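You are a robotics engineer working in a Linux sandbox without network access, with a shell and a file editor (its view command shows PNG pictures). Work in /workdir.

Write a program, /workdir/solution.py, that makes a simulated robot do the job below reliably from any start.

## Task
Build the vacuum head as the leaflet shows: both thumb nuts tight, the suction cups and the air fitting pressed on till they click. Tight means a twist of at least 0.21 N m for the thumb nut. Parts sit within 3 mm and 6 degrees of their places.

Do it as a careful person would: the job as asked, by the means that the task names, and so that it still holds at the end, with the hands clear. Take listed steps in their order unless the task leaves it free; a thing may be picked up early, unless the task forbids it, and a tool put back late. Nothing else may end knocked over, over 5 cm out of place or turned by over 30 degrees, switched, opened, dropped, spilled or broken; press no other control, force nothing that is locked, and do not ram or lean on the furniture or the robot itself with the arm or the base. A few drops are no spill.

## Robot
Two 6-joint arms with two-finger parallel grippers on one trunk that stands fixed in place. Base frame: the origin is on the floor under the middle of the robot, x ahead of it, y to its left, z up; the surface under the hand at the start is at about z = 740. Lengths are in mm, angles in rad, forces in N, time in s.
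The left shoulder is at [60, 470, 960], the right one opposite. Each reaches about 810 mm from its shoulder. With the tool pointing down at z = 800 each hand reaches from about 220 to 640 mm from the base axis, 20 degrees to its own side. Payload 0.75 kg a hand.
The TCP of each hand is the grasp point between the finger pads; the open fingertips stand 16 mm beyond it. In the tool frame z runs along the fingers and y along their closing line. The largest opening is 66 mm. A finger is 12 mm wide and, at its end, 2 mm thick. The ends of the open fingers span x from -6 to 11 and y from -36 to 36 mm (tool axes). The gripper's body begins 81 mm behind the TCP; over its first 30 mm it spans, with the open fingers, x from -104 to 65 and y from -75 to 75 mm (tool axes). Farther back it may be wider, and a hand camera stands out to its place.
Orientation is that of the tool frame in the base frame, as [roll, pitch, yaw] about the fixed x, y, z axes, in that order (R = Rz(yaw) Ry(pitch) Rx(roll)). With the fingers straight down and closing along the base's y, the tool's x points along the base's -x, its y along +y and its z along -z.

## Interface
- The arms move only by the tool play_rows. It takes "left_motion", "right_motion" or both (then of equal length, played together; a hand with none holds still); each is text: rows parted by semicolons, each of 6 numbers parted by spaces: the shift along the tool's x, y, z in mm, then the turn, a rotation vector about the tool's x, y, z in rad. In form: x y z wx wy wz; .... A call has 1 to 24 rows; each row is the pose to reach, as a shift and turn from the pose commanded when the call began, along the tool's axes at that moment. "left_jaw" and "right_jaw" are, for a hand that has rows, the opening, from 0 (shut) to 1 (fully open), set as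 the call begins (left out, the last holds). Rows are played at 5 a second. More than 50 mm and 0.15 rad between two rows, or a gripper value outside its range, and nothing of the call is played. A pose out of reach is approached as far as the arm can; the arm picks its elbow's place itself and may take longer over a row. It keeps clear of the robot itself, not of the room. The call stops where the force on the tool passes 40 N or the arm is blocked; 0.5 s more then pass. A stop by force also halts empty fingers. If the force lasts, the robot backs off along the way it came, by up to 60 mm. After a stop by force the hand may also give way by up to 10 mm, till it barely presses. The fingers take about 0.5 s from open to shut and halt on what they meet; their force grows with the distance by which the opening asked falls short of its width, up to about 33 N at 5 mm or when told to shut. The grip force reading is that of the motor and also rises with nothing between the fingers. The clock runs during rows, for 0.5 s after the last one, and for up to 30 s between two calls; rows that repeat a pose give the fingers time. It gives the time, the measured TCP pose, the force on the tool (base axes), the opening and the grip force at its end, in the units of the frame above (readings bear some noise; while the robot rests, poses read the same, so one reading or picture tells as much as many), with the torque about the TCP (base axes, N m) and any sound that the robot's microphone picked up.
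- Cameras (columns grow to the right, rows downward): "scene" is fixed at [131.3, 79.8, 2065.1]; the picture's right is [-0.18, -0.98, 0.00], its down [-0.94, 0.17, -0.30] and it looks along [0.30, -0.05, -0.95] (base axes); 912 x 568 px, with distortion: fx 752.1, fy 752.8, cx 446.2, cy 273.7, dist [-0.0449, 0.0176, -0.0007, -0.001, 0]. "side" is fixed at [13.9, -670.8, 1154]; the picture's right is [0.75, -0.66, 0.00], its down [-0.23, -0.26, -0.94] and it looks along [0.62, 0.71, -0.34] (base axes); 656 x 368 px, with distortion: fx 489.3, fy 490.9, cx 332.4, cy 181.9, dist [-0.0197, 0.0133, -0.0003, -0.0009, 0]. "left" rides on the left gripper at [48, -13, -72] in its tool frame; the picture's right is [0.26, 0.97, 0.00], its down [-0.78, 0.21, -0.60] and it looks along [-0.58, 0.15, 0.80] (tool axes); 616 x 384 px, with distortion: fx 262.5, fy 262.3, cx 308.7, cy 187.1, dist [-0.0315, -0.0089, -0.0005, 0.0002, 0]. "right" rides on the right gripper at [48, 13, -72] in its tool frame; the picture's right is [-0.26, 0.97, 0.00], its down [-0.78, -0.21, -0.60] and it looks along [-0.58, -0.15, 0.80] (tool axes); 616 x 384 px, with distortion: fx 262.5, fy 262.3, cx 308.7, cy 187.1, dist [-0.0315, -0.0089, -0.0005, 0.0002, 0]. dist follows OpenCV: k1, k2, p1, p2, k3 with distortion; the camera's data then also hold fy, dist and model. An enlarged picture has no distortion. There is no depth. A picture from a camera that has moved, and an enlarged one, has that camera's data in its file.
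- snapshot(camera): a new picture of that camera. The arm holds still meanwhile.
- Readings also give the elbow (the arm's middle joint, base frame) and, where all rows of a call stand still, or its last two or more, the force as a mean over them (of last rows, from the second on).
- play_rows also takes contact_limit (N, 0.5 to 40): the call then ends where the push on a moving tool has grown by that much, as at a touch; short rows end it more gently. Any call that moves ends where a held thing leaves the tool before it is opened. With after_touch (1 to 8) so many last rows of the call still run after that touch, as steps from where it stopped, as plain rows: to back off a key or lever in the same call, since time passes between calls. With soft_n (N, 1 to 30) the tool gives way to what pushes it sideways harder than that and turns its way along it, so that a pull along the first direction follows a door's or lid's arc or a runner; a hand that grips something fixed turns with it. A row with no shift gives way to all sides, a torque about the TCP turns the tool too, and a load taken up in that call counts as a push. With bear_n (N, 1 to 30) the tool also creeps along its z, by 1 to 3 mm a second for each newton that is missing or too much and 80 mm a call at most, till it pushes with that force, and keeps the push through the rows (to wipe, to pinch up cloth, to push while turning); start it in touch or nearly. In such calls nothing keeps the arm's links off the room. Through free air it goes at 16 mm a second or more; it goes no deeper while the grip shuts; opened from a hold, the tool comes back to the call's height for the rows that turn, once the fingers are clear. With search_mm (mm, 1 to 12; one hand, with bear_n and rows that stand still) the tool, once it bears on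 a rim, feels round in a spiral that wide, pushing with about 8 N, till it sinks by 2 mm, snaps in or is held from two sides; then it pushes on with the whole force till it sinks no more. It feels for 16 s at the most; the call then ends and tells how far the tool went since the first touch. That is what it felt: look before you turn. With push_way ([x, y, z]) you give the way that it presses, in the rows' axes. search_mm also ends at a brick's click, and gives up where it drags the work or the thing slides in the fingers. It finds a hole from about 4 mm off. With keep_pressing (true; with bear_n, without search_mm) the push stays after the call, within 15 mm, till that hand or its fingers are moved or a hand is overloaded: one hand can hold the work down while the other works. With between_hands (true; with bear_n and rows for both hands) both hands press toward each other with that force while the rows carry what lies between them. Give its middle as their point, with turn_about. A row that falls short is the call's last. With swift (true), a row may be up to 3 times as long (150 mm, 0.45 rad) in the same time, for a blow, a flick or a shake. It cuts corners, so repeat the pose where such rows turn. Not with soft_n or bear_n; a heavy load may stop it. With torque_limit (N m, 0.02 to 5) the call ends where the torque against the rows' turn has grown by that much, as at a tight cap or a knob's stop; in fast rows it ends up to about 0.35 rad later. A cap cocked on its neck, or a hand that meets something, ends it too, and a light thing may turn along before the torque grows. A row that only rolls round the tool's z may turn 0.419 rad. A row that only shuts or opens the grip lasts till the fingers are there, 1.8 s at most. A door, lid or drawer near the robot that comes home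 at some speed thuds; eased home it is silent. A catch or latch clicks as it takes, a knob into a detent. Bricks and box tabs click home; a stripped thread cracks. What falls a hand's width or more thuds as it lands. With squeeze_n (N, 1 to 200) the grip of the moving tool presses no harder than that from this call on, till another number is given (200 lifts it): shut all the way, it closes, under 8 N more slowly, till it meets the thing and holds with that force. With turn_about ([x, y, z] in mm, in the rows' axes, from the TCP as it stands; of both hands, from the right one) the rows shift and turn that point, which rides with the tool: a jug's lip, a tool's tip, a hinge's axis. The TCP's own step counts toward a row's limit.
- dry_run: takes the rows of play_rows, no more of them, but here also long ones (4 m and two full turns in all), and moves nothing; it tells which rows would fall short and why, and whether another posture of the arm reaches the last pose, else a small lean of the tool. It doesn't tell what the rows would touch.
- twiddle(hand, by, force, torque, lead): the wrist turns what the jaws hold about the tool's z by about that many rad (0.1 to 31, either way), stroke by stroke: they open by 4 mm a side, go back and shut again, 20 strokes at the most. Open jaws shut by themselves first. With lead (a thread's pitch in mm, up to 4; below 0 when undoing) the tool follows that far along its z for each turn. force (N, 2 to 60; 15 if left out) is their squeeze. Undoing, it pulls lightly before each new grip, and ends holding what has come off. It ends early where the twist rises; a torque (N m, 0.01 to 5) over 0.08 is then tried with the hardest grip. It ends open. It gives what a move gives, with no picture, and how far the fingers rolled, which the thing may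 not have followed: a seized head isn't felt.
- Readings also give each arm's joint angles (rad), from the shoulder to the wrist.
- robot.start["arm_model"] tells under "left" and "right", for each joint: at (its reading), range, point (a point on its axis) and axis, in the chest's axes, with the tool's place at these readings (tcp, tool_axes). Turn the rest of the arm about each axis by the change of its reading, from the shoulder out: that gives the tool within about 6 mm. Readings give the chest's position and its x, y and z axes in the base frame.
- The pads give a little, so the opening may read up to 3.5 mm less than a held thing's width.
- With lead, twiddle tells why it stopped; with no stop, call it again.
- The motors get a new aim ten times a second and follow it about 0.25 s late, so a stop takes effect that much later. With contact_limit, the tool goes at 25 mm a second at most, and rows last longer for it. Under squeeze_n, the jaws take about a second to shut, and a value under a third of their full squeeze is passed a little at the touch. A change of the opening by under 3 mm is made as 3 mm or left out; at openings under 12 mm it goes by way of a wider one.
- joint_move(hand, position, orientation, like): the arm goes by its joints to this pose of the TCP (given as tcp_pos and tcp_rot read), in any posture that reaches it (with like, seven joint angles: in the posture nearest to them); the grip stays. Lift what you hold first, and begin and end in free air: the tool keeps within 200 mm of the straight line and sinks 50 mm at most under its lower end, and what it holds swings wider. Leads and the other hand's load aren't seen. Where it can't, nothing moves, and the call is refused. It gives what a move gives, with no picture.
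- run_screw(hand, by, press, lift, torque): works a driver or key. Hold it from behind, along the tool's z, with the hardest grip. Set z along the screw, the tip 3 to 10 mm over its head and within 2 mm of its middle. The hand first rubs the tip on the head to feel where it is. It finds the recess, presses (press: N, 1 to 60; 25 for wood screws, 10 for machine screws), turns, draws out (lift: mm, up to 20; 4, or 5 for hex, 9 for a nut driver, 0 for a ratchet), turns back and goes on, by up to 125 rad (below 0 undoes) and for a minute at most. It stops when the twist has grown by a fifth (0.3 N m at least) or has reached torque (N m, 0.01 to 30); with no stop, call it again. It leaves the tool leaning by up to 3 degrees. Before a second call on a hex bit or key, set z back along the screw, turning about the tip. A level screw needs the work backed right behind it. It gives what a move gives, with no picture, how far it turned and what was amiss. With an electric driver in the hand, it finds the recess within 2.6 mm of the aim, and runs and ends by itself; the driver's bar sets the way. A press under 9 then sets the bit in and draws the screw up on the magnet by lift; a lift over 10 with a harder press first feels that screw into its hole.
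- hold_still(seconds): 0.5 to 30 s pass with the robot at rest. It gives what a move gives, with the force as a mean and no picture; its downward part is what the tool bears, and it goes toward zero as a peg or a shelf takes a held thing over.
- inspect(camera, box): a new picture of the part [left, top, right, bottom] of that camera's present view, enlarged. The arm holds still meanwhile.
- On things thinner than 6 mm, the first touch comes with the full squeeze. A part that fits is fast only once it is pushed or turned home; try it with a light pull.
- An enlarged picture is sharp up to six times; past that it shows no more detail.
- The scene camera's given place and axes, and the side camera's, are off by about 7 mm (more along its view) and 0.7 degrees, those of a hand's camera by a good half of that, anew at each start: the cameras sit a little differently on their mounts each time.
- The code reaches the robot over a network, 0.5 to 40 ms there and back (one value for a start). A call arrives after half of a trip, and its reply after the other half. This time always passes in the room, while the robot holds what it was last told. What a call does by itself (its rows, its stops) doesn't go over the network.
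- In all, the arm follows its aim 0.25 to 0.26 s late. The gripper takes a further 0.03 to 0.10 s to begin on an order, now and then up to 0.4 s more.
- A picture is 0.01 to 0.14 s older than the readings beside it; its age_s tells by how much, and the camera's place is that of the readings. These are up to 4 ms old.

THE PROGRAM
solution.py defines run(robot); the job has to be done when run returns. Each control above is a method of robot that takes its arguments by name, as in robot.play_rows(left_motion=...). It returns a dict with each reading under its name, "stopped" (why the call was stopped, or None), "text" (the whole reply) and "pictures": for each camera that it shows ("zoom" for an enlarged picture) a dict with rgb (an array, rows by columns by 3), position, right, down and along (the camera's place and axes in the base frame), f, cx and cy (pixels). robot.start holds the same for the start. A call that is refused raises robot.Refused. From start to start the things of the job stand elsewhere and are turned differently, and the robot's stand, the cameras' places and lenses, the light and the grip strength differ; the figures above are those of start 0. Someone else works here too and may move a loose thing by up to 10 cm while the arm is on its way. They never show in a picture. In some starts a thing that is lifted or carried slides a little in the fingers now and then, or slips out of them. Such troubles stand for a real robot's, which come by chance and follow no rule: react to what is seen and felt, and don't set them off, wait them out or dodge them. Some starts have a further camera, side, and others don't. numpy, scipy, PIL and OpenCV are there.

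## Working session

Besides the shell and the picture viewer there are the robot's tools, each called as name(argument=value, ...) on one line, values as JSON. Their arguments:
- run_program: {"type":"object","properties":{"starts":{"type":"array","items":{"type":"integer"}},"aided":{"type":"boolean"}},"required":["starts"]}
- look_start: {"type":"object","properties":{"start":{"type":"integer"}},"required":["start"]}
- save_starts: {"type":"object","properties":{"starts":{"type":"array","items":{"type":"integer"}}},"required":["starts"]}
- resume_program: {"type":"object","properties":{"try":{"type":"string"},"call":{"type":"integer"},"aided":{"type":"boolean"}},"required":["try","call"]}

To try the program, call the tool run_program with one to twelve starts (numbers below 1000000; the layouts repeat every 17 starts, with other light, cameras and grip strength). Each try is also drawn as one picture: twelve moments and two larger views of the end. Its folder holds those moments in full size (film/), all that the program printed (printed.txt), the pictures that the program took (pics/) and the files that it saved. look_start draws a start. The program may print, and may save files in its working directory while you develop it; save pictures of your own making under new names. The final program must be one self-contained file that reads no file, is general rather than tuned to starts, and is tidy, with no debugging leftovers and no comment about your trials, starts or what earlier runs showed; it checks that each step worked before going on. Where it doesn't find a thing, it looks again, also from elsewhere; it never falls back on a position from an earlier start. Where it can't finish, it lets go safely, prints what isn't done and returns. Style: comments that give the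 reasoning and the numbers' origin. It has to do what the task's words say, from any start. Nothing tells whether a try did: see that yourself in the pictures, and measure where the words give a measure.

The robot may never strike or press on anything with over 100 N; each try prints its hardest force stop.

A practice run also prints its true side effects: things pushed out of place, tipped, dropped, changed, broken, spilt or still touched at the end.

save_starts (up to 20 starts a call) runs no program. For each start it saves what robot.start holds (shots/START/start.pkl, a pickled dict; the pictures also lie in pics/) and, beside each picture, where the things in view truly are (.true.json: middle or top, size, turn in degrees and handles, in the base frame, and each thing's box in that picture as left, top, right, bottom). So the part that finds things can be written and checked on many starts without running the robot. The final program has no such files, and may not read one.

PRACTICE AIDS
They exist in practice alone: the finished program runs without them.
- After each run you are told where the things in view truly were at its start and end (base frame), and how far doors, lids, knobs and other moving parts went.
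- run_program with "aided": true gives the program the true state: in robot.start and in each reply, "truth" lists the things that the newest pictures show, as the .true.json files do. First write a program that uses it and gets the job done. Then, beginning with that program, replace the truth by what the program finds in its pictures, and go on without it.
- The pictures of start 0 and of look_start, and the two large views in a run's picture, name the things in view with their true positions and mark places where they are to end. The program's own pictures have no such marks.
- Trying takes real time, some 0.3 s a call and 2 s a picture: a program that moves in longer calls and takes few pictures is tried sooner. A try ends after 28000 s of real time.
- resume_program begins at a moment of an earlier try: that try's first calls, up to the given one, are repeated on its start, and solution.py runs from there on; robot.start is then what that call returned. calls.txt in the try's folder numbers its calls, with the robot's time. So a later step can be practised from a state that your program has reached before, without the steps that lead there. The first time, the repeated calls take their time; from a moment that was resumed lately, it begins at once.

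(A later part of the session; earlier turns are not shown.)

run_program(starts=[0,4,7], aided=true)

```text
start 0: the program ran to its end; ended at 964 s after 852 calls; force stops 0; side effects: none; picture: runs/024_start0/film.png
truly, at the start (base frame, mm): flange plate middle [465.0, 10.0, 769.0], turned -55.0 degrees; guide block middle [480.0, 269.0, 752.0], turned -81.0 degrees; keeper plate middle [614.0, 247.0, 745.0], turned -125.0 degrees; brass plunger middle [623.0, -196.0, 773.0], turned -98.0 degrees; brass plunger middle [618.0, -238.0, 773.0], turned -98.0 degrees; brass plunger middle [612.0, -279.0, 773.0], turned -98.0 degrees; suction cup middle [515.0, -176.0, 751.0], turned -82.0 degrees; suction cup middle [480.0, -262.0, 751.0], turned -75.0 degrees; suction cup middle [522.0, -337.0, 751.0], turned -108.0 degrees; thumb nut middle [443.0, -156.0, 748.0], turned -111.0 degrees; thumb nut middle [393.0, -236.0, 748.0], turned -66.0 degrees; air fitting middle [606.0, -321.0, 766.0], turned -98.0 degrees
truly, at the end (base frame, mm): flange plate middle [366.0, -26.0, 769.0], turned -47.0 degrees; guide block middle [367.0, -25.0, 764.0], turned -47.0 degrees; keeper plate middle [367.0, -25.0, 781.0], turned 133.0 degrees; brass plunger middle [389.0, -49.0, 781.0], turned -43.0 degrees; brass plunger middle [367.0, -26.0, 781.0], turned -107.0 degrees; brass plunger middle [345.0, -2.0, 781.0], turned -124.0 degrees; suction cup middle [345.0, -2.0, 814.0], turned -64.0 degrees; suction cup middle [367.0, -26.0, 814.0], turned 30.0 degrees; suction cup middle [389.0, -49.0, 814.0], turned 8.0 degrees; thumb nut middle [313.0, 32.0, 794.0], turned -146.0 degrees; thumb nut middle [419.0, -83.0, 794.0], turned -91.0 degrees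; air fitting middle [336.0, -53.0, 772.0], turned -55.0 degrees
-0. ] ho1.0/464 fi0.9/113 
   gripped fitting by right w 14.5 lean 7
  L156 r t=923 0.1s  corr [-0.  -0.   0.2] [0.  0.1 0. ] ho1.0/468 fi0.9/136 
   heading 0
  L157 r t=933 0.3s  corr [ 1.8  0.2 -1.9] [ 0.1 -0.6 -0.2] fl0.9/908 bl1.0/237 ke0.9/95 nu0.7/30 cu0.9/109 fi0.9/145 held [ 4.75 -0.26 33.32] [-7.07 -0.2 ]
  L158 r t=934 0.3s  corr [-0.   0.  -0.4] [-0.2  0.2  0. ] fl0.9/1072 bl1.0/250 ke1.0/80 fi0.8/288 held [ 4.74 -0.03 33.06] [-6.95 -0.35]
  L159 r t=936 0.3s  corr [ 0.  -0.1 -0.2] [-0.   0.1 -0. ] fl0.9/975 bl1.0/188 ke1.0/59 fi0.8/282 held [ 4.66  0.02 33.1 ] [-6.86 -0.43]
   hover: t 936 lift 15.9 (rim 12) err [0.1 0.1 0. ] tilt 0.3 F [ 0.  -2.3  0.6] w 14.5
  L160 r t=942 0.3s  corr [ 0. -0. -0.] [ 0.1  0.  -0. ] fl0.9/859 bl1.0/118 ke1.0/47 fi0.9/288 held [ 5.59  0.27 32.58] [-7.9  -0.55]
   seen: t 942 lift 9.1 (rim 12) err [ 0.2  0.3 -0.2] tilt 1.2 F [-0.1  0.1  1. ] w 14.5
   caught True: t 942 lift 9.1 (rim 12) err [ 0.2  0.3 -0.2] tilt 1.2 F [-0.1  0.1  1. ] w 14.5
   press 6 F [4.2 6.5 1. ]
  L161 r t=944 0.2s  corr [-0.  -0.  -0.1] [0. 0. 0.] fl0.8/766 bl1.0/88 fi0.9/283 held [ 5.5   0.29 32.61] [-7.69 -0.58]
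   seen: t 944 lift 4.5 (rim 12) err [ 0.3  0.3 -0.1] tilt 0.3 F [4.2 6.5 1. ] w 14.5
   press 12 F [2.4 3.9 8.9]
  L162 r t=945 0.2s  corr [0.1 0.1 0.5] [ 0. -0. -0.] fl0.8/732 bl1.0/76 ke1.0/34 fi1.0/302 held [ 5.18  0.28 32.68] [-7.08 -0.57]
   seen: t 945 lift 0.8 (rim 12) err [ 0.2  0.2 -0.1] tilt 0.4 F [2.4 3.9 8.9] w 14.5
   press 17 F [ 2.3  3.  19. ]
  L163 r t=947 0.2s  corr [-0.   0.  -0.1] [0. 0. 0.] fl0.8/717 bl1.0/72 ke1.0/34 fi0.9/289 held [ 5.16  0.21 32.67] [-7.04 -0.41]
   seen: t 947 lift 0.7 (rim 12) err [ 0.2  0.2 -0. ] tilt 0.3 F [ 2.3  3.  19. ] w 14.5
   press 22 F [ 2.4  3.  22.1]
  L164 r t=949 0.2s  corr [-0.  -0.  -0.2] [-0.  0.  0.] fl0.9/721 bl1.0/69 ke1.0/34 fi1.0/292 held [ 5.14  0.13 32.62] [-7.01 -0.19]
   seen: t 949 lift 0.7 (rim 12) err [ 0.2  0.2 -0. ] tilt 0.2 F [ 2.4  3.  22.1] w 14.5
  TEXT heard: snap
   press 26 F [ 4.2  7.1 20.9]
  L165 r t=950 0.2s  corr [ 0.   0.  -0.1] [-0.  0. -0.] fl0.8/703 bl1.0/67 ke1.0/34 fi0.9/247 held [ 4.08  0.05 32.14] [-5.27 -0.05]
   seen: t 950 lift -0.3 (rim 12) err [-0.4 -0.4 -0.1] tilt 1.8 F [ 4.2  7.1 20.9] w 14.5
  L166 r t=955 0.2s  corr [-0.6 -0.1  0.3] [ 0.1 -0.2 -0.1] fl0.9/1085 bl1.0/217 ke1.0/165 nu0.6/18 cu1.0/28 cu1.0/147 cu1.0/15 pl1.0/14 fi0.9/83 
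   attached fitting at [ -0.05 -40.84  13.41] support 0.86/83; flange [364.74 -30.17] -47.1

start 4: the program ran to its end; ended at 1195 s after 1034 calls; force stops 0; side effects: none; picture: runs/024_start4/film.png
truly, at the start (base frame, mm): flange plate middle [532.0, 2.0, 769.0], turned -85.0 degrees; guide block middle [405.0, 240.0, 752.0], turned -94.0 degrees; keeper plate middle [590.0, 261.0, 745.0], turned -78.0 degrees; brass plunger middle [617.0, -142.0, 773.0], turned -107.0 degrees; brass plunger middle [605.0, -182.0, 773.0], turned -107.0 degrees; brass plunger middle [592.0, -223.0, 773.0], turned -107.0 degrees; suction cup middle [413.0, -95.0, 751.0], turned -70.0 degrees; suction cup middle [402.0, -142.0, 751.0], turned -112.0 degrees; suction cup middle [482.0, -354.0, 751.0], turned -116.0 degrees; thumb nut middle [343.0, -75.0, 748.0], turned -71.0 degrees; thumb nut middle [408.0, -274.0, 748.0], turned -118.0 degrees; air fitting middle [579.0, -263.0, 766.0], turned -107.0 degrees; plunger holder middle [598.0, -203.0, 750.0], turned -107.0 degrees
truly, at the end (base frame, mm): flange plate middle [335.0, -29.0, 769.0], turned -53.0 degrees; guide block middle [335.0, -30.0, 764.0], turned 127.0 degrees; keeper plate middle [336.0, -29.0, 781.0], turned -53.0 degrees; brass plunger middle [355.0, -55.0, 781.0], turned -95.0 degrees; brass plunger middle [335.0, -30.0, 781.0], turned -37.0 degrees; brass plunger middle [316.0, -4.0, 781.0], turned -154.0 degrees; suction cup middle [316.0, -4.0, 814.0], turned -80.0 degrees; suction cup middle [335.0, -30.0, 814.0], turned -67.0 degrees; suction cup middle [355.0, -55.0, 814.0], turned -8.0 degrees; thumb nut middle [382.0, -91.0, 794.0], turned -103.0 degrees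; thumb nut middle [288.0, 33.0, 794.0], turned -149.0 degrees; air fitting middle [302.0, -54.0, 772.0], turned -69.0 degrees
57 cu1.0/82 fi0.9/176 held [ 8.07 -0.1  31.56] [-8.99 -0.05]
  L177 r t=1164 0.3s  corr [ 0.  -0.  -0.3] [ 0. -0. -0.] fl0.9/1021 bl1.0/202 ke1.0/113 fi0.9/357 held [ 7.93  0.08 31.46] [-8.82 -0.16]
  L178 r t=1168 0.3s  corr [ 0.  -0.  -0.2] [-0.   0.1 -0. ] fl0.9/921 bl1.0/155 ke1.0/111 fi0.9/360 held [ 7.94  0.14 31.45] [-8.83 -0.26]
   hover: t 1168 lift 14.5 (rim 12) err [ 0.2  0.1 -0.2] tilt 0.1 F [-0.4 -2.2  0.5] w 14.5
  L179 r t=1170 0.3s  corr [ 0.  -0.  -0.2] [ 0.  0. -0.] fl0.8/795 bl1.0/134 ke1.0/89 fi0.9/333 held [ 7.92  0.06 31.49] [-8.8  -0.11]
   seen: t 1170 lift 8.0 (rim 12) err [0.3 0.3 0.1] tilt 0.2 F [-1.3 -0.9  1.7] w 14.5
   caught True: t 1170 lift 8.0 (rim 12) err [0.3 0.3 0.1] tilt 0.2 F [-1.3 -0.9  1.7] w 14.5
   press 6 F [1.6 3.5 2.5]
  L180 r t=1172 0.3s  corr [-0.   0.   0.2] [ 0. -0.  0.] fl0.8/748 bl1.0/124 ke1.0/75 fi0.9/339 held [ 7.91  0.07 31.55] [-8.84 -0.16]
   seen: t 1172 lift 4.6 (rim 12) err [0.3 0.3 0.1] tilt 0.3 F [1.6 3.5 2.5] w 14.5
   press 12 F [3.  4.5 9.3]
  L181 r t=1174 0.3s  corr [0.  0.  0.1] [ 0.1 -0.  -0. ] fl0.8/677 bl1.0/113 ke1.0/58 fi0.9/347 held [ 7.82  0.05 31.58] [-8.7  -0.11]
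   seen: t 1174 lift 0.8 (rim 12) err [0.2 0.3 0.2] tilt 0.2 F [3.  4.5 9.3] w 14.5
   press 17 F [ 1.6  3.3 19.3]
  L182 r t=1176 0.3s  corr [ 0. -0.  0.] [-0. -0. -0.] fl0.8/666 bl1.0/113 ke1.0/58 fi0.9/346 held [ 7.81  0.05 31.56] [-8.65 -0.11]
   seen: t 1176 lift 0.8 (rim 12) err [0.2 0.3 0.1] tilt 0.1 F [ 1.6  3.3 19.3] w 14.5
   press 22 F [ 3.   4.2 22.7]
  L183 r t=1178 0.2s  corr [0. 0. 0.] [0. 0. 0.] fl0.8/676 bl1.0/113 ke1.0/58 fi1.0/347 held [ 7.79  0.02 31.55] [-8.62 -0.04]
   seen: t 1178 lift 0.7 (rim 12) err [0.2 0.3 0.1] tilt 0.0 F [ 3.   4.2 22.7] w 14.5
   press 26 F [ 3.6  3.8 23.8]
  L184 r t=1179 0.3s  corr [-0.  0.  0.] [-0. -0.  0.] fl0.8/682 bl1.0/113 ke1.0/57 fi0.9/341 held [ 7.65 -0.04 31.48] [-8.34  0.11]
   seen: t 1179 lift 0.7 (rim 12) err [0.1 0.3 0.2] tilt 0.3 F [ 3.6  3.8 23.8] w 14.5
  TEXT heard: snap
   press 30 F [ 3.5  6.8 24.8]
  L185 r t=1181 0.2s  corr [ 0.   0.  -0.1] [-0. -0. -0.] fl0.8/657 bl1.0/108 ke1.0/52 fi0.9/298 held [ 6.73 -0.18 31.12] [-6.95  0.36]
   seen: t 1181 lift -0.2 (rim 12) err [-0.4 -0.3  0.1] tilt 1.5 F [ 3.5  6.8 24.8] w 14.5
  L186 r t=1186 0.2s  corr [-0.1  0.1 -0.3] [ 0.  -0.2  0. ] fl0.9/1191 bl1.0/182 ke1.0/200 nu0.8/67 cu0.9/74 cu0.9/148 pl1.0/14 fi1.0/114 
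   attached fitting at [ -0.2  -40.74  13.42] support 0.98/114; flange [334.17 -24.13] -52.8

start 7: the program ran to its end; ended at 1052 s after 953 calls; force stops 0; side effects: none; picture: runs/024_start7/film.png
truly, at the start (base frame, mm): flange plate middle [484.0, 28.0, 769.0], turned -65.0 degrees; guide block middle [474.0, 267.0, 752.0], turned -74.0 degrees; keeper plate middle [558.0, 310.0, 745.0], turned -88.0 degrees; brass plunger middle [577.0, -203.0, 773.0], turned -79.0 degrees; brass plunger middle [586.0, -244.0, 773.0], turned -79.0 degrees; brass plunger middle [594.0, -285.0, 773.0], turned -79.0 degrees; suction cup middle [423.0, -200.0, 751.0], turned -109.0 degrees; suction cup middle [467.0, -205.0, 751.0], turned -114.0 degrees; suction cup middle [448.0, -334.0, 751.0], turned -118.0 degrees; thumb nut middle [449.0, -151.0, 748.0], turned -78.0 degrees; thumb nut middle [551.0, -135.0, 748.0], turned -111.0 degrees; air fitting middle [602.0, -326.0, 766.0], turned -79.0 degrees; plunger holder middle [590.0, -265.0, 750.0], turned -79.0 degrees; leaflet middle [752.0, 102.0, 873.0], turned -95.0 degrees
truly, at the end (base frame, mm): flange plate middle [357.0, -26.0, 769.0], turned -32.0 degrees; guide block middle [357.0, -25.0, 764.0], turned -32.0 degrees; keeper plate middle [357.0, -26.0, 781.0], turned -32.0 degrees; brass plunger middle [384.0, -43.0, 781.0], turned -35.0 degrees; brass plunger middle [357.0, -26.0, 781.0], turned -88.0 degrees; brass plunger middle [330.0, -9.0, 781.0], turned -101.0 degrees; suction cup middle [357.0, -26.0, 814.0], turned 0.0 degrees; suction cup middle [330.0, -9.0, 814.0], turned -75.0 degrees; suction cup middle [384.0, -43.0, 814.0], turned 9.0 degrees; thumb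 nut middle [423.0, -68.0, 794.0], turned -75.0 degrees; thumb nut middle [291.0, 15.0, 794.0], turned -176.0 degrees; air fitting middle [335.0, -61.0, 772.0], turned -36.0 degrees
 fitting by right w 14.6 lean 7
  L161 r t=1005 0.1s  corr [ 0.  -0.1  0.1] [0.  0.1 0. ] ho1.0/430 fi0.9/128 
   heading 0
  L162 r t=1015 0.3s  corr [ 1.   1.2 -0.6] [ 0.4 -0.3  0.1] fl1.0/850 bl1.0/229 ke1.0/62 cu1.0/82 cu1.0/45 fi0.9/145 held [ 3.59 -0.31 31.81] [-6.57  0.26]
  L163 r t=1017 0.3s  corr [ 0.  -0.   0.1] [-0.2  0.1  0. ] fl0.8/822 bl1.0/174 ke1.0/21 fi0.9/290 held [ 3.91 -0.18 31.47] [-6.9   0.28]
  L164 r t=1020 0.3s  corr [0.1 0.1 0.3] [-0.1  0.1 -0. ] fl0.8/847 bl1.0/153 ke1.0/38 fi0.9/290 held [ 3.86 -0.26 31.49] [-6.85  0.4 ]
   hover: t 1026 lift 13.5 (rim 12) err [0.4 1.8 0.1] tilt 0.9 F [-0.2  0.8 -1.7] w 14.6
  L165 r t=1028 0.3s  corr [-0.  -0.   0.1] [-0.   0.1 -0. ] fl0.8/781 bl1.0/106 ke1.0/48 fi0.9/278 held [ 4.14  0.04 31.31] [-7.13 -0.03]
   seen: t 1028 lift 8.6 (rim 12) err [ 0.3  0.1 -0.3] tilt 0.8 F [-1.  -1.6  1.2] w 14.6
   caught True: t 1028 lift 8.6 (rim 12) err [ 0.3  0.1 -0.3] tilt 0.8 F [-1.  -1.6  1.2] w 14.6
   press 6 F [3.6 3.6 1.8]
  L166 r t=1030 0.3s  corr [-0.  -0.  -0.3] [-0.   0.1  0. ] fl0.8/756 bl1.0/69 ke1.0/54 fi1.0/292 held [ 4.14  0.   31.4 ] [-7.22 -0.  ]
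   seen: t 1030 lift 3.4 (rim 12) err [0.1 0.3 0.1] tilt 0.3 F [3.6 3.6 1.8] w 14.6
   press 12 F [ 3.5  4.6 12.7]
  L167 r t=1032 0.2s  corr [-0.   0.  -0.3] [-0.   0.1  0. ] fl0.8/637 bl0.8/11 ke1.0/39 fi1.0/297 held [ 4.08 -0.04 31.44] [-7.14  0.05]
   seen: t 1032 lift 0.5 (rim 12) err [-0.   0.2 -0. ] tilt 0.2 F [ 3.5  4.6 12.7] w 14.6
   press 17 F [ 1.2  2.  19.7]
  L168 r t=1034 0.2s  corr [ 0.   0.  -0.1] [-0.  0. -0.] fl0.8/637 bl0.8/11 ke1.0/39 fi1.0/297 held [ 4.05 -0.05 31.46] [-7.11  0.06]
   seen: t 1034 lift 0.3 (rim 12) err [-0.1  0.1 -0. ] tilt 0.2 F [ 1.2  2.  19.7] w 14.6
   press 22 F [ 1.5  4.  22.6]
  L169 r t=1035 0.2s  corr [-0.   0.   0.1] [-0.  -0.1  0. ] fl0.9/685 bl0.9/12 ke1.0/39 fi1.0/296 held [ 4.03 -0.05 31.47] [-7.1   0.07]
   seen: t 1035 lift 0.3 (rim 12) err [-0.   0.1 -0.4] tilt 0.1 F [ 1.5  4.  22.6] w 14.6
  TEXT heard: snap
   press 26 F [ 3.4  3.8 23.2]
  L170 r t=1037 0.2s  corr [-0.   0.  -0.1] [-0.  0.  0.] fl0.9/664 bl0.9/13 ke1.0/40 fi1.0/258 held [ 3.96 -0.07 31.41] [-7.19  0.02]
   seen: t 1037 lift -0.6 (rim 12) err [-0.4 -0.3 -0.2] tilt 0.1 F [ 3.4  3.8 23.2] w 14.6
  L171 r t=1042 0.2s  corr [0.  0.1 0.5] [ 0.3 -0.3  0. ] fl1.0/1068 bl1.0/227 ke1.0/131 ho1.0/16 cu1.0/141 cu1.0/68 pl1.0/13 fi1.0/101 
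   attached fitting at [  0.02 -40.94  13.61] support 1.00/101; flange [358.75 -24.33] -32.2
```

```bash
cd /workdir; dev/sum.sh 024
```

```text
## runs/024_start0
 |bl D
   [Trying again: the block is not where it was] -.+...... |pl .+... |pl .+... |pl -s.+ |ke .+...
  |nu .+rrrrrrrrRT0.39
  |nu .+rrrrrrrrRT0.39 |cu .+(snap)p12. |cu .+(snap)p12. |cu .-s.+(snap)p12. |fi .+(snap)p26.
## runs/024_start4
 |bl PUTPUTDD-.+........ |pl .-s.+ |pl .+... |pl .+... |ke .+.....
  |nu .+rrrrrrrrRT0.42
  |nu .+rrrrrrrrRT0.05RT0.42 |cu .+(snap)p17. |cu .+(snap)p12. |cu .+(snap)p12. |fi .+(snap)p30.
## runs/024_start7
 |bl D---.-.+.... |pl .+... |pl .+... |pl .+... |ke .+..
  |nu .+rrrrrrrrRT0.37
  |nu .+rrrrrrrRT0.40 |cu .+(snap)p17. |cu .+(snap)p12. |cu .+(snap)p12. |fi .+(snap)p26.
```

```bash
cd /workdir && ls dev && wc -l dev/[a-j]_*.py && cat dev/mk.sh && cat dev/a_geom.py dev/b_shapes.py
```

```text
a_geom.py
an1.py
b_shapes.py
c_fit.py
d_find.py
dbg.py
e_arm.py
exp0.py
f_bench.py
g_hand.py
h_site.py
i_fit.py
j_job.py
kin0.py
mk.sh
mounts.pkl
refine.py
replay.py
show.py
sum.sh
t1.py
t10.py
t12.py
t13.py
t14.py
t15.py
t16.py
t17.py
t18.py
t19.py
t2.py
t20.py
t3.py
t4.py
t5.py
t6.py
t7.py
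t8.py
t9.py
views.pkl
vu.py
x1.py
x2.py
  108 dev/a_geom.py
  150 dev/b_shapes.py
  182 dev/c_fit.py
  140 dev/d_find.py
  288 dev/e_arm.py
  252 dev/f_bench.py
  232 dev/g_hand.py
   60 dev/h_site.py
  179 dev/i_fit.py
  139 dev/j_job.py
 1730 total
#!/bin/bash
# usage: mk.sh [file...]   (library + given files -> solution.py)
cd /workdir/dev; cat a_geom.py b_shapes.py c_fit.py d_find.py e_arm.py f_bench.py g_hand.py h_site.py i_fit.py j_job.py "$@" > ../solution.py; python3 -m py_compile ../solution.py
import math

import cv2
import numpy as np
from scipy.ndimage import gaussian_filter1d
from scipy.spatial import ConvexHull, cKDTree
from scipy.spatial.transform import Rotation

# ---------------------------------------------------------------- geometry
# Poses are 4x4 matrices, lengths mm, angles rad unless a name says degrees.

TABLE_Z = 740.0
DEG = math.pi / 180
UP = np.array([0.0, 0.0, 1.0])


def rot(vector):
    return cv2.Rodrigues(np.asarray(vector, float))[0]


def rot_vector(matrix):
    return Rotation.from_matrix(matrix).as_rotvec()


def pose(place=(0, 0, 0), turn=None):
    out = np.eye(4)
    out[:3, 3] = place
    if turn is not None:
        out[:3, :3] = turn
    return out


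def flat_pose(x, y, z, yaw=0.0):
    return pose((x, y, z), rot((0, 0, yaw)))


def inverse(T):
    return pose(-T[:3, :3].T @ T[:3, 3], T[:3, :3].T)


def apply(T, points):
    return np.asarray(points, float) @ T[:3, :3].T + T[:3, 3]


def difference(A, B):
    """Shift and rotation vector, in base axes, that take pose B to pose A."""
    return np.r_[A[:3, 3] - B[:3, 3], rot_vector(A[:3, :3] @ B[:3, :3].T)]


def nudged(T, step):
    """T shifted by step[:3] and turned about its own origin by step[3:] (base axes)."""
    return pose(T[:3, 3] + step[:3], rot(step[3:]) @ T[:3, :3])


def shifted(T, x=0.0, y=0.0, z=0.0):
    return pose(T[:3, 3] + (x, y, z), T[:3, :3])


def yaw_of(T):
    return math.atan2(T[1, 0], T[0, 0])


def tilt_of(T):
    return math.acos(min(1.0, max(-1.0, T[2, 2])))


def wrap(angle, period=2 * math.pi):
    return (angle + period / 2) % period - period / 2


def norm(vector):
    return float(np.linalg.norm(vector))


def skew(v):
    return np.array([[0, -v[2], v[1]], [v[2], 0, -v[0]], [-v[1], v[0], 0]])


def grid(xs, ys, zs):
    return np.stack(np.meshgrid(xs, ys, zs), -1).reshape(-1, 3).astype(float)


class Picture:
    """An undistorted picture with its pinhole camera; `pose` is the camera's as the robot gives it."""

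    def __init__(self, data):
        rgb = np.ascontiguousarray(data["rgb"])
        self.K = np.array([[data["f"], 0, data["cx"]], [0, data.get("fy", data["f"]), data["cy"]], [0, 0, 1.0]])
        if data.get("dist") is not None:
            size = rgb.shape[1::-1]
            maps = cv2.initUndistortRectifyMap(self.K, np.asarray(data["dist"], float), None, self.K, size, cv2.CV_32FC1)
            rgb = cv2.remap(rgb, *maps, cv2.INTER_CUBIC, borderMode=cv2.BORDER_REPLICATE)
        self.rgb = rgb.astype(np.float32)
        self.height, self.width = rgb.shape[:2]
        self.f = float(data["f"])
        axes = np.array([data["right"], data["down"], data["along"]], float).T
        self.pose = pose(data["position"], Rotation.from_matrix(axes).as_matrix())

    def project(self, in_camera):
        depth = np.maximum(in_camera[..., 2:], 1.0)
        return in_camera[..., :2] / depth * np.diag(self.K)[:2] + self.K[:2, 2]

    def rays(self, pixels):
        flat = (np.asarray(pixels, float) - self.K[:2, 2]) / np.diag(self.K)[:2]
        return np.concatenate([flat, np.ones(flat.shape[:-1] + (1,))], -1)

    def inside(self, pixels, margin=0):
        return ((pixels >= margin) & (pixels <= (self.width - 1 - margin, self.height - 1 - margin))).all(-1)


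# ---------------------------------------------------------------- shapes
# Each shape has its origin in the middle of its foot, x along its length, z up.
# The dimensions are measured on enlarged pictures of the parts.

class Shape:
    """Convex solids, which hide what is behind them, and the edges that a picture shows."""

    def __init__(self, colour=None):
        self.colour = colour
        self.solids, self.lines, self.arcs, self.cones = [], [], [], []

    def solid(self, corners):
        corners = np.asarray(corners, float)
        self.solids.append((corners, np.unique(ConvexHull(corners).equations.round(5), axis=0)))
        everything = np.vstack([c for c, _ in self.solids])
        self.low, self.high = everything.min(0), everything.max(0)
        self.middle = (self.low + self.high) / 2
        self.radius = float(np.hypot(*everything[:, :2].T).max())
        return self

    def prism(self, outline, z0, z1, upright_edges=True):
        for (x, y), (u, v) in zip(outline, np.roll(outline, 1, 0)):
            self.lines += [((x, y, z), (u, v, z)) for z in (z0, z1)]
            if upright_edges:
                self.lines.append(((x, y, z0), (x, y, z1)))
        return self.solid([(x, y, z) for x, y in outline for z in (z0, z1)])

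    def slab(self, length, width, height):
        return self.prism(np.array([(1, 1), (-1, 1), (-1, -1), (1, -1)]) * (length / 2, width / 2), 0, height)

    def round(self, z0, r0, z1, r1=None, x=0.0, y=0.0, rims=(0, 1)):
        """An upright cylinder or cone; `rims` names its ends that show as edges (0 lower, 1 upper)."""
        ends = ((z0, r0), (z1, r0 if r1 is None else r1))
        self.cones.append((x, y) + ends[0] + ends[1])
        for end in rims:
            self.ring(*ends[end], x, y)
        return self.solid([(x + u, y + v, z) for z, r in ends for u, v in polygon(r, 20)])

    def ring(self, z, r, x=0.0, y=0.0, start=0.0, end=2 * math.pi):
        self.arcs.append((x, y, z, r, start, end))
        return self

    def edges(self, eye, spacing):
        """Points along all edges and outlines as seen from `eye`, their tangents and their edge's number."""
        lines = list(self.lines)
        for x, y, z0, r0, z1, r1 in self.cones:
            cosine = (r0 + (r1 - r0) / (z1 - z0) * (eye[2] - z0)) / max(math.hypot(eye[0] - x, eye[1] - y), 1e-6)
            if abs(cosine) < 1:
                for side in (-1, 1):
                    a = math.atan2(eye[1] - y, eye[0] - x) + side * math.acos(cosine)
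                    lines.append([(x + r * math.cos(a), y + r * math.sin(a), z) for z, r in ((z0, r0), (z1, r1))])
        curves = []
        for a, b in np.array(lines, float).reshape(-1, 2, 3):
            count = max(1, round(norm(b - a) / spacing))
            curves.append((a + np.outer((np.arange(count) + 0.5) / count, b - a), np.tile((b - a) / norm(b - a), (count, 1))))
        for x, y, z, r, start, end in self.arcs:
            count = max(6, round(r * (end - start) / spacing))
            a = start + (np.arange(count) + 0.5) / count * (end - start)
            curves.append((np.c_[x + r * np.cos(a), y + r * np.sin(a), 0 * a + z], np.c_[-np.sin(a), np.cos(a), 0 * a]))
        numbers = np.concatenate([np.full(len(p), i) for i, (p, _) in enumerate(curves)])
        return np.vstack([p for p, _ in curves]), np.vstack([t for _, t in curves]), numbers

    def hides(self, points, eye, grow):
        """Which points lie behind or inside the shape, grown by `grow`, as seen from `eye`."""
        hidden = np.zeros(len(points), bool)
        sight = eye - points
        along = np.clip(((self.middle - points) * sight).sum(1) / (sight ** 2).sum(1), 0, 1)
        near = np.linalg.norm(points + along[:, None] * sight - self.middle, axis=1) < norm(self.high - self.middle) + 2
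        for _, planes in self.solids:
            start = points[near] @ planes[:, :3].T + planes[:, 3] - grow
            slope = sight[near] @ planes[:, :3].T + 1e-12
            crossing = -start / slope
            enters = np.where(slope < 0, crossing, 0).max(1, initial=0)
            leaves = np.where(slope > 0, crossing, 1).min(1, initial=1)
            hidden[near] |= enters < leaves
        return hidden


def polygon(radius, sides):
    a = np.arange(sides) * 2 * math.pi / sides
    return radius * np.c_[np.cos(a), np.sin(a)]


STUDS = (-78.0, 78.0)                # along the flange
GUIDES = (-32.0, 0.0, 32.0)          # the plungers' holes, along the block
SOCKETS = (-63.0, -21.0, 21.0, 63.0)  # along the holder: three plungers, then the fitting
BOSS_Y, BOSS_TOP = -41.0, 25.8
FLANGE_TOP, STUD_TOP = 12.0, 58.0
BLOCK_HEIGHT, KEEPER_HEIGHT, NUT_HEIGHT = 24.0, 10.0, 16.0
PLUNGER_HEIGHT, NIPPLE = 58.0, 8.0
SPIGOT = 12.0                        # the fitting's thin end


def flange_shape():
    """A bar across a 24-sided disc whose upper rim is broken; of each, only the edges outside the other show."""
    shape = Shape("pale").slab(191, 51, FLANGE_TOP - 0.3)
    shape.lines = [(a, b) for a, b in shape.lines if a[0] == b[0]]
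    discs = (polygon(56, 24), 0), (polygon(55.5, 24), FLANGE_TOP - 0.5)
    shape.solid([(x, y, z) for disc, z in discs for x, y in disc])
    for disc, z in discs:
        side = np.vstack([(95.5, 25.5), (49.5, 25.5), disc[2:11], (-49.5, 25.5), (-95.5, 25.5)])
        shape.lines += [((*a * sign, z), (*b * sign, z)) for a, b in zip(side, side[1:]) for sign in (-1, 1)]
    for degrees in (50, 90, 130, 230, 310):
        shape.ring(FLANGE_TOP, 3.45, 45 * math.cos(degrees * DEG), 45 * math.sin(degrees * DEG))
    for x in STUDS:
        shape.round(FLANGE_TOP, 4, STUD_TOP - 2.5, x=x, rims=(0,)).round(STUD_TOP - 2.5, 4, STUD_TOP, 3.0, x=x, rims=(1,))
    return shape.round(FLANGE_TOP, 11, BOSS_TOP, y=BOSS_Y).ring(BOSS_TOP, 4.2, y=BOSS_Y)


def plate_shape(colour, width, height, guide_radius):
    shape = Shape(colour).slab(188, width, height)
    for x in STUDS:
        shape.ring(height, 4.5, x)
    for x in GUIDES:
        shape.ring(height, guide_radius, x)
    return shape


SHAPES = {
    "flange": flange_shape(),
    "block": plate_shape("green", 44, BLOCK_HEIGHT, 8.25),
    "keeper": plate_shape("dark", 30, KEEPER_HEIGHT, 6.55),
    "holder": Shape("grey").slab(170, 50, 20),
    "plunger": Shape("brass").round(0, 8, 23.5).round(23.5, 6, 48.5, rims=()).round(48.5, 6, 50, 4.8, rims=(1,))
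    .round(50, 3.5, 56.5, rims=()).round(56.5, 3.5, PLUNGER_HEIGHT, 2.4, rims=(1,)),
    "nut": Shape("red").prism(polygon(14, 12), 2, NUT_HEIGHT, False).round(2, 13.7, NUT_HEIGHT, rims=())
    .ring(NUT_HEIGHT, 4.4),
    "cup": Shape("blue").round(0, 8, 10, rims=(0,)).round(10, 8, 13.3, 11, rims=(1,)).round(13.3, 11, 17, 6.5, rims=())
    .round(17, 6.5, 23, 11, rims=(1,)),
    "fitting": Shape().round(0, 4, SPIGOT, rims=(0,)).round(SPIGOT, 8, 32).round(33.5, 7.5, 37).ring(37, 3),
}


def finger_shape(side):
    """One finger in the tool frame with the jaws shut (side -1 or 1), measured in the hand pictures.
    Its three straight edges near the tip show where the camera sits on its mount."""
    shape = Shape()
    mirror = np.array([1, side, 1])
    tip = np.array([(0.2, 0, 15.8), (10, 0, 15.8), (0.2, 2, 15.8), (10, 2, 15.8)])
    shape.solid(np.vstack([tip, [(19.6, 4.5, -32), (19.6, 23, -32), (-27, 7.5, -60), (-27, 35, -60)]]) * mirror)
    shape.solid(np.array([(x, y, z) for y in (6, 32) for x, z in
                          ((14, -26), (23, -33), (27, -40), (26, -47), (-5, -75), (-27, -60))]) * mirror)
    shape.lines = [(a * mirror, b * mirror) for a, b in np.array(
        [(tip[0], tip[1]), (tip[0], (-16.3, 4.5, -30)), (tip[3], (15.6, 14.2, -12))])]
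    return shape


FINGERS = {side: finger_shape(side) for side in (-1, 1)}
```

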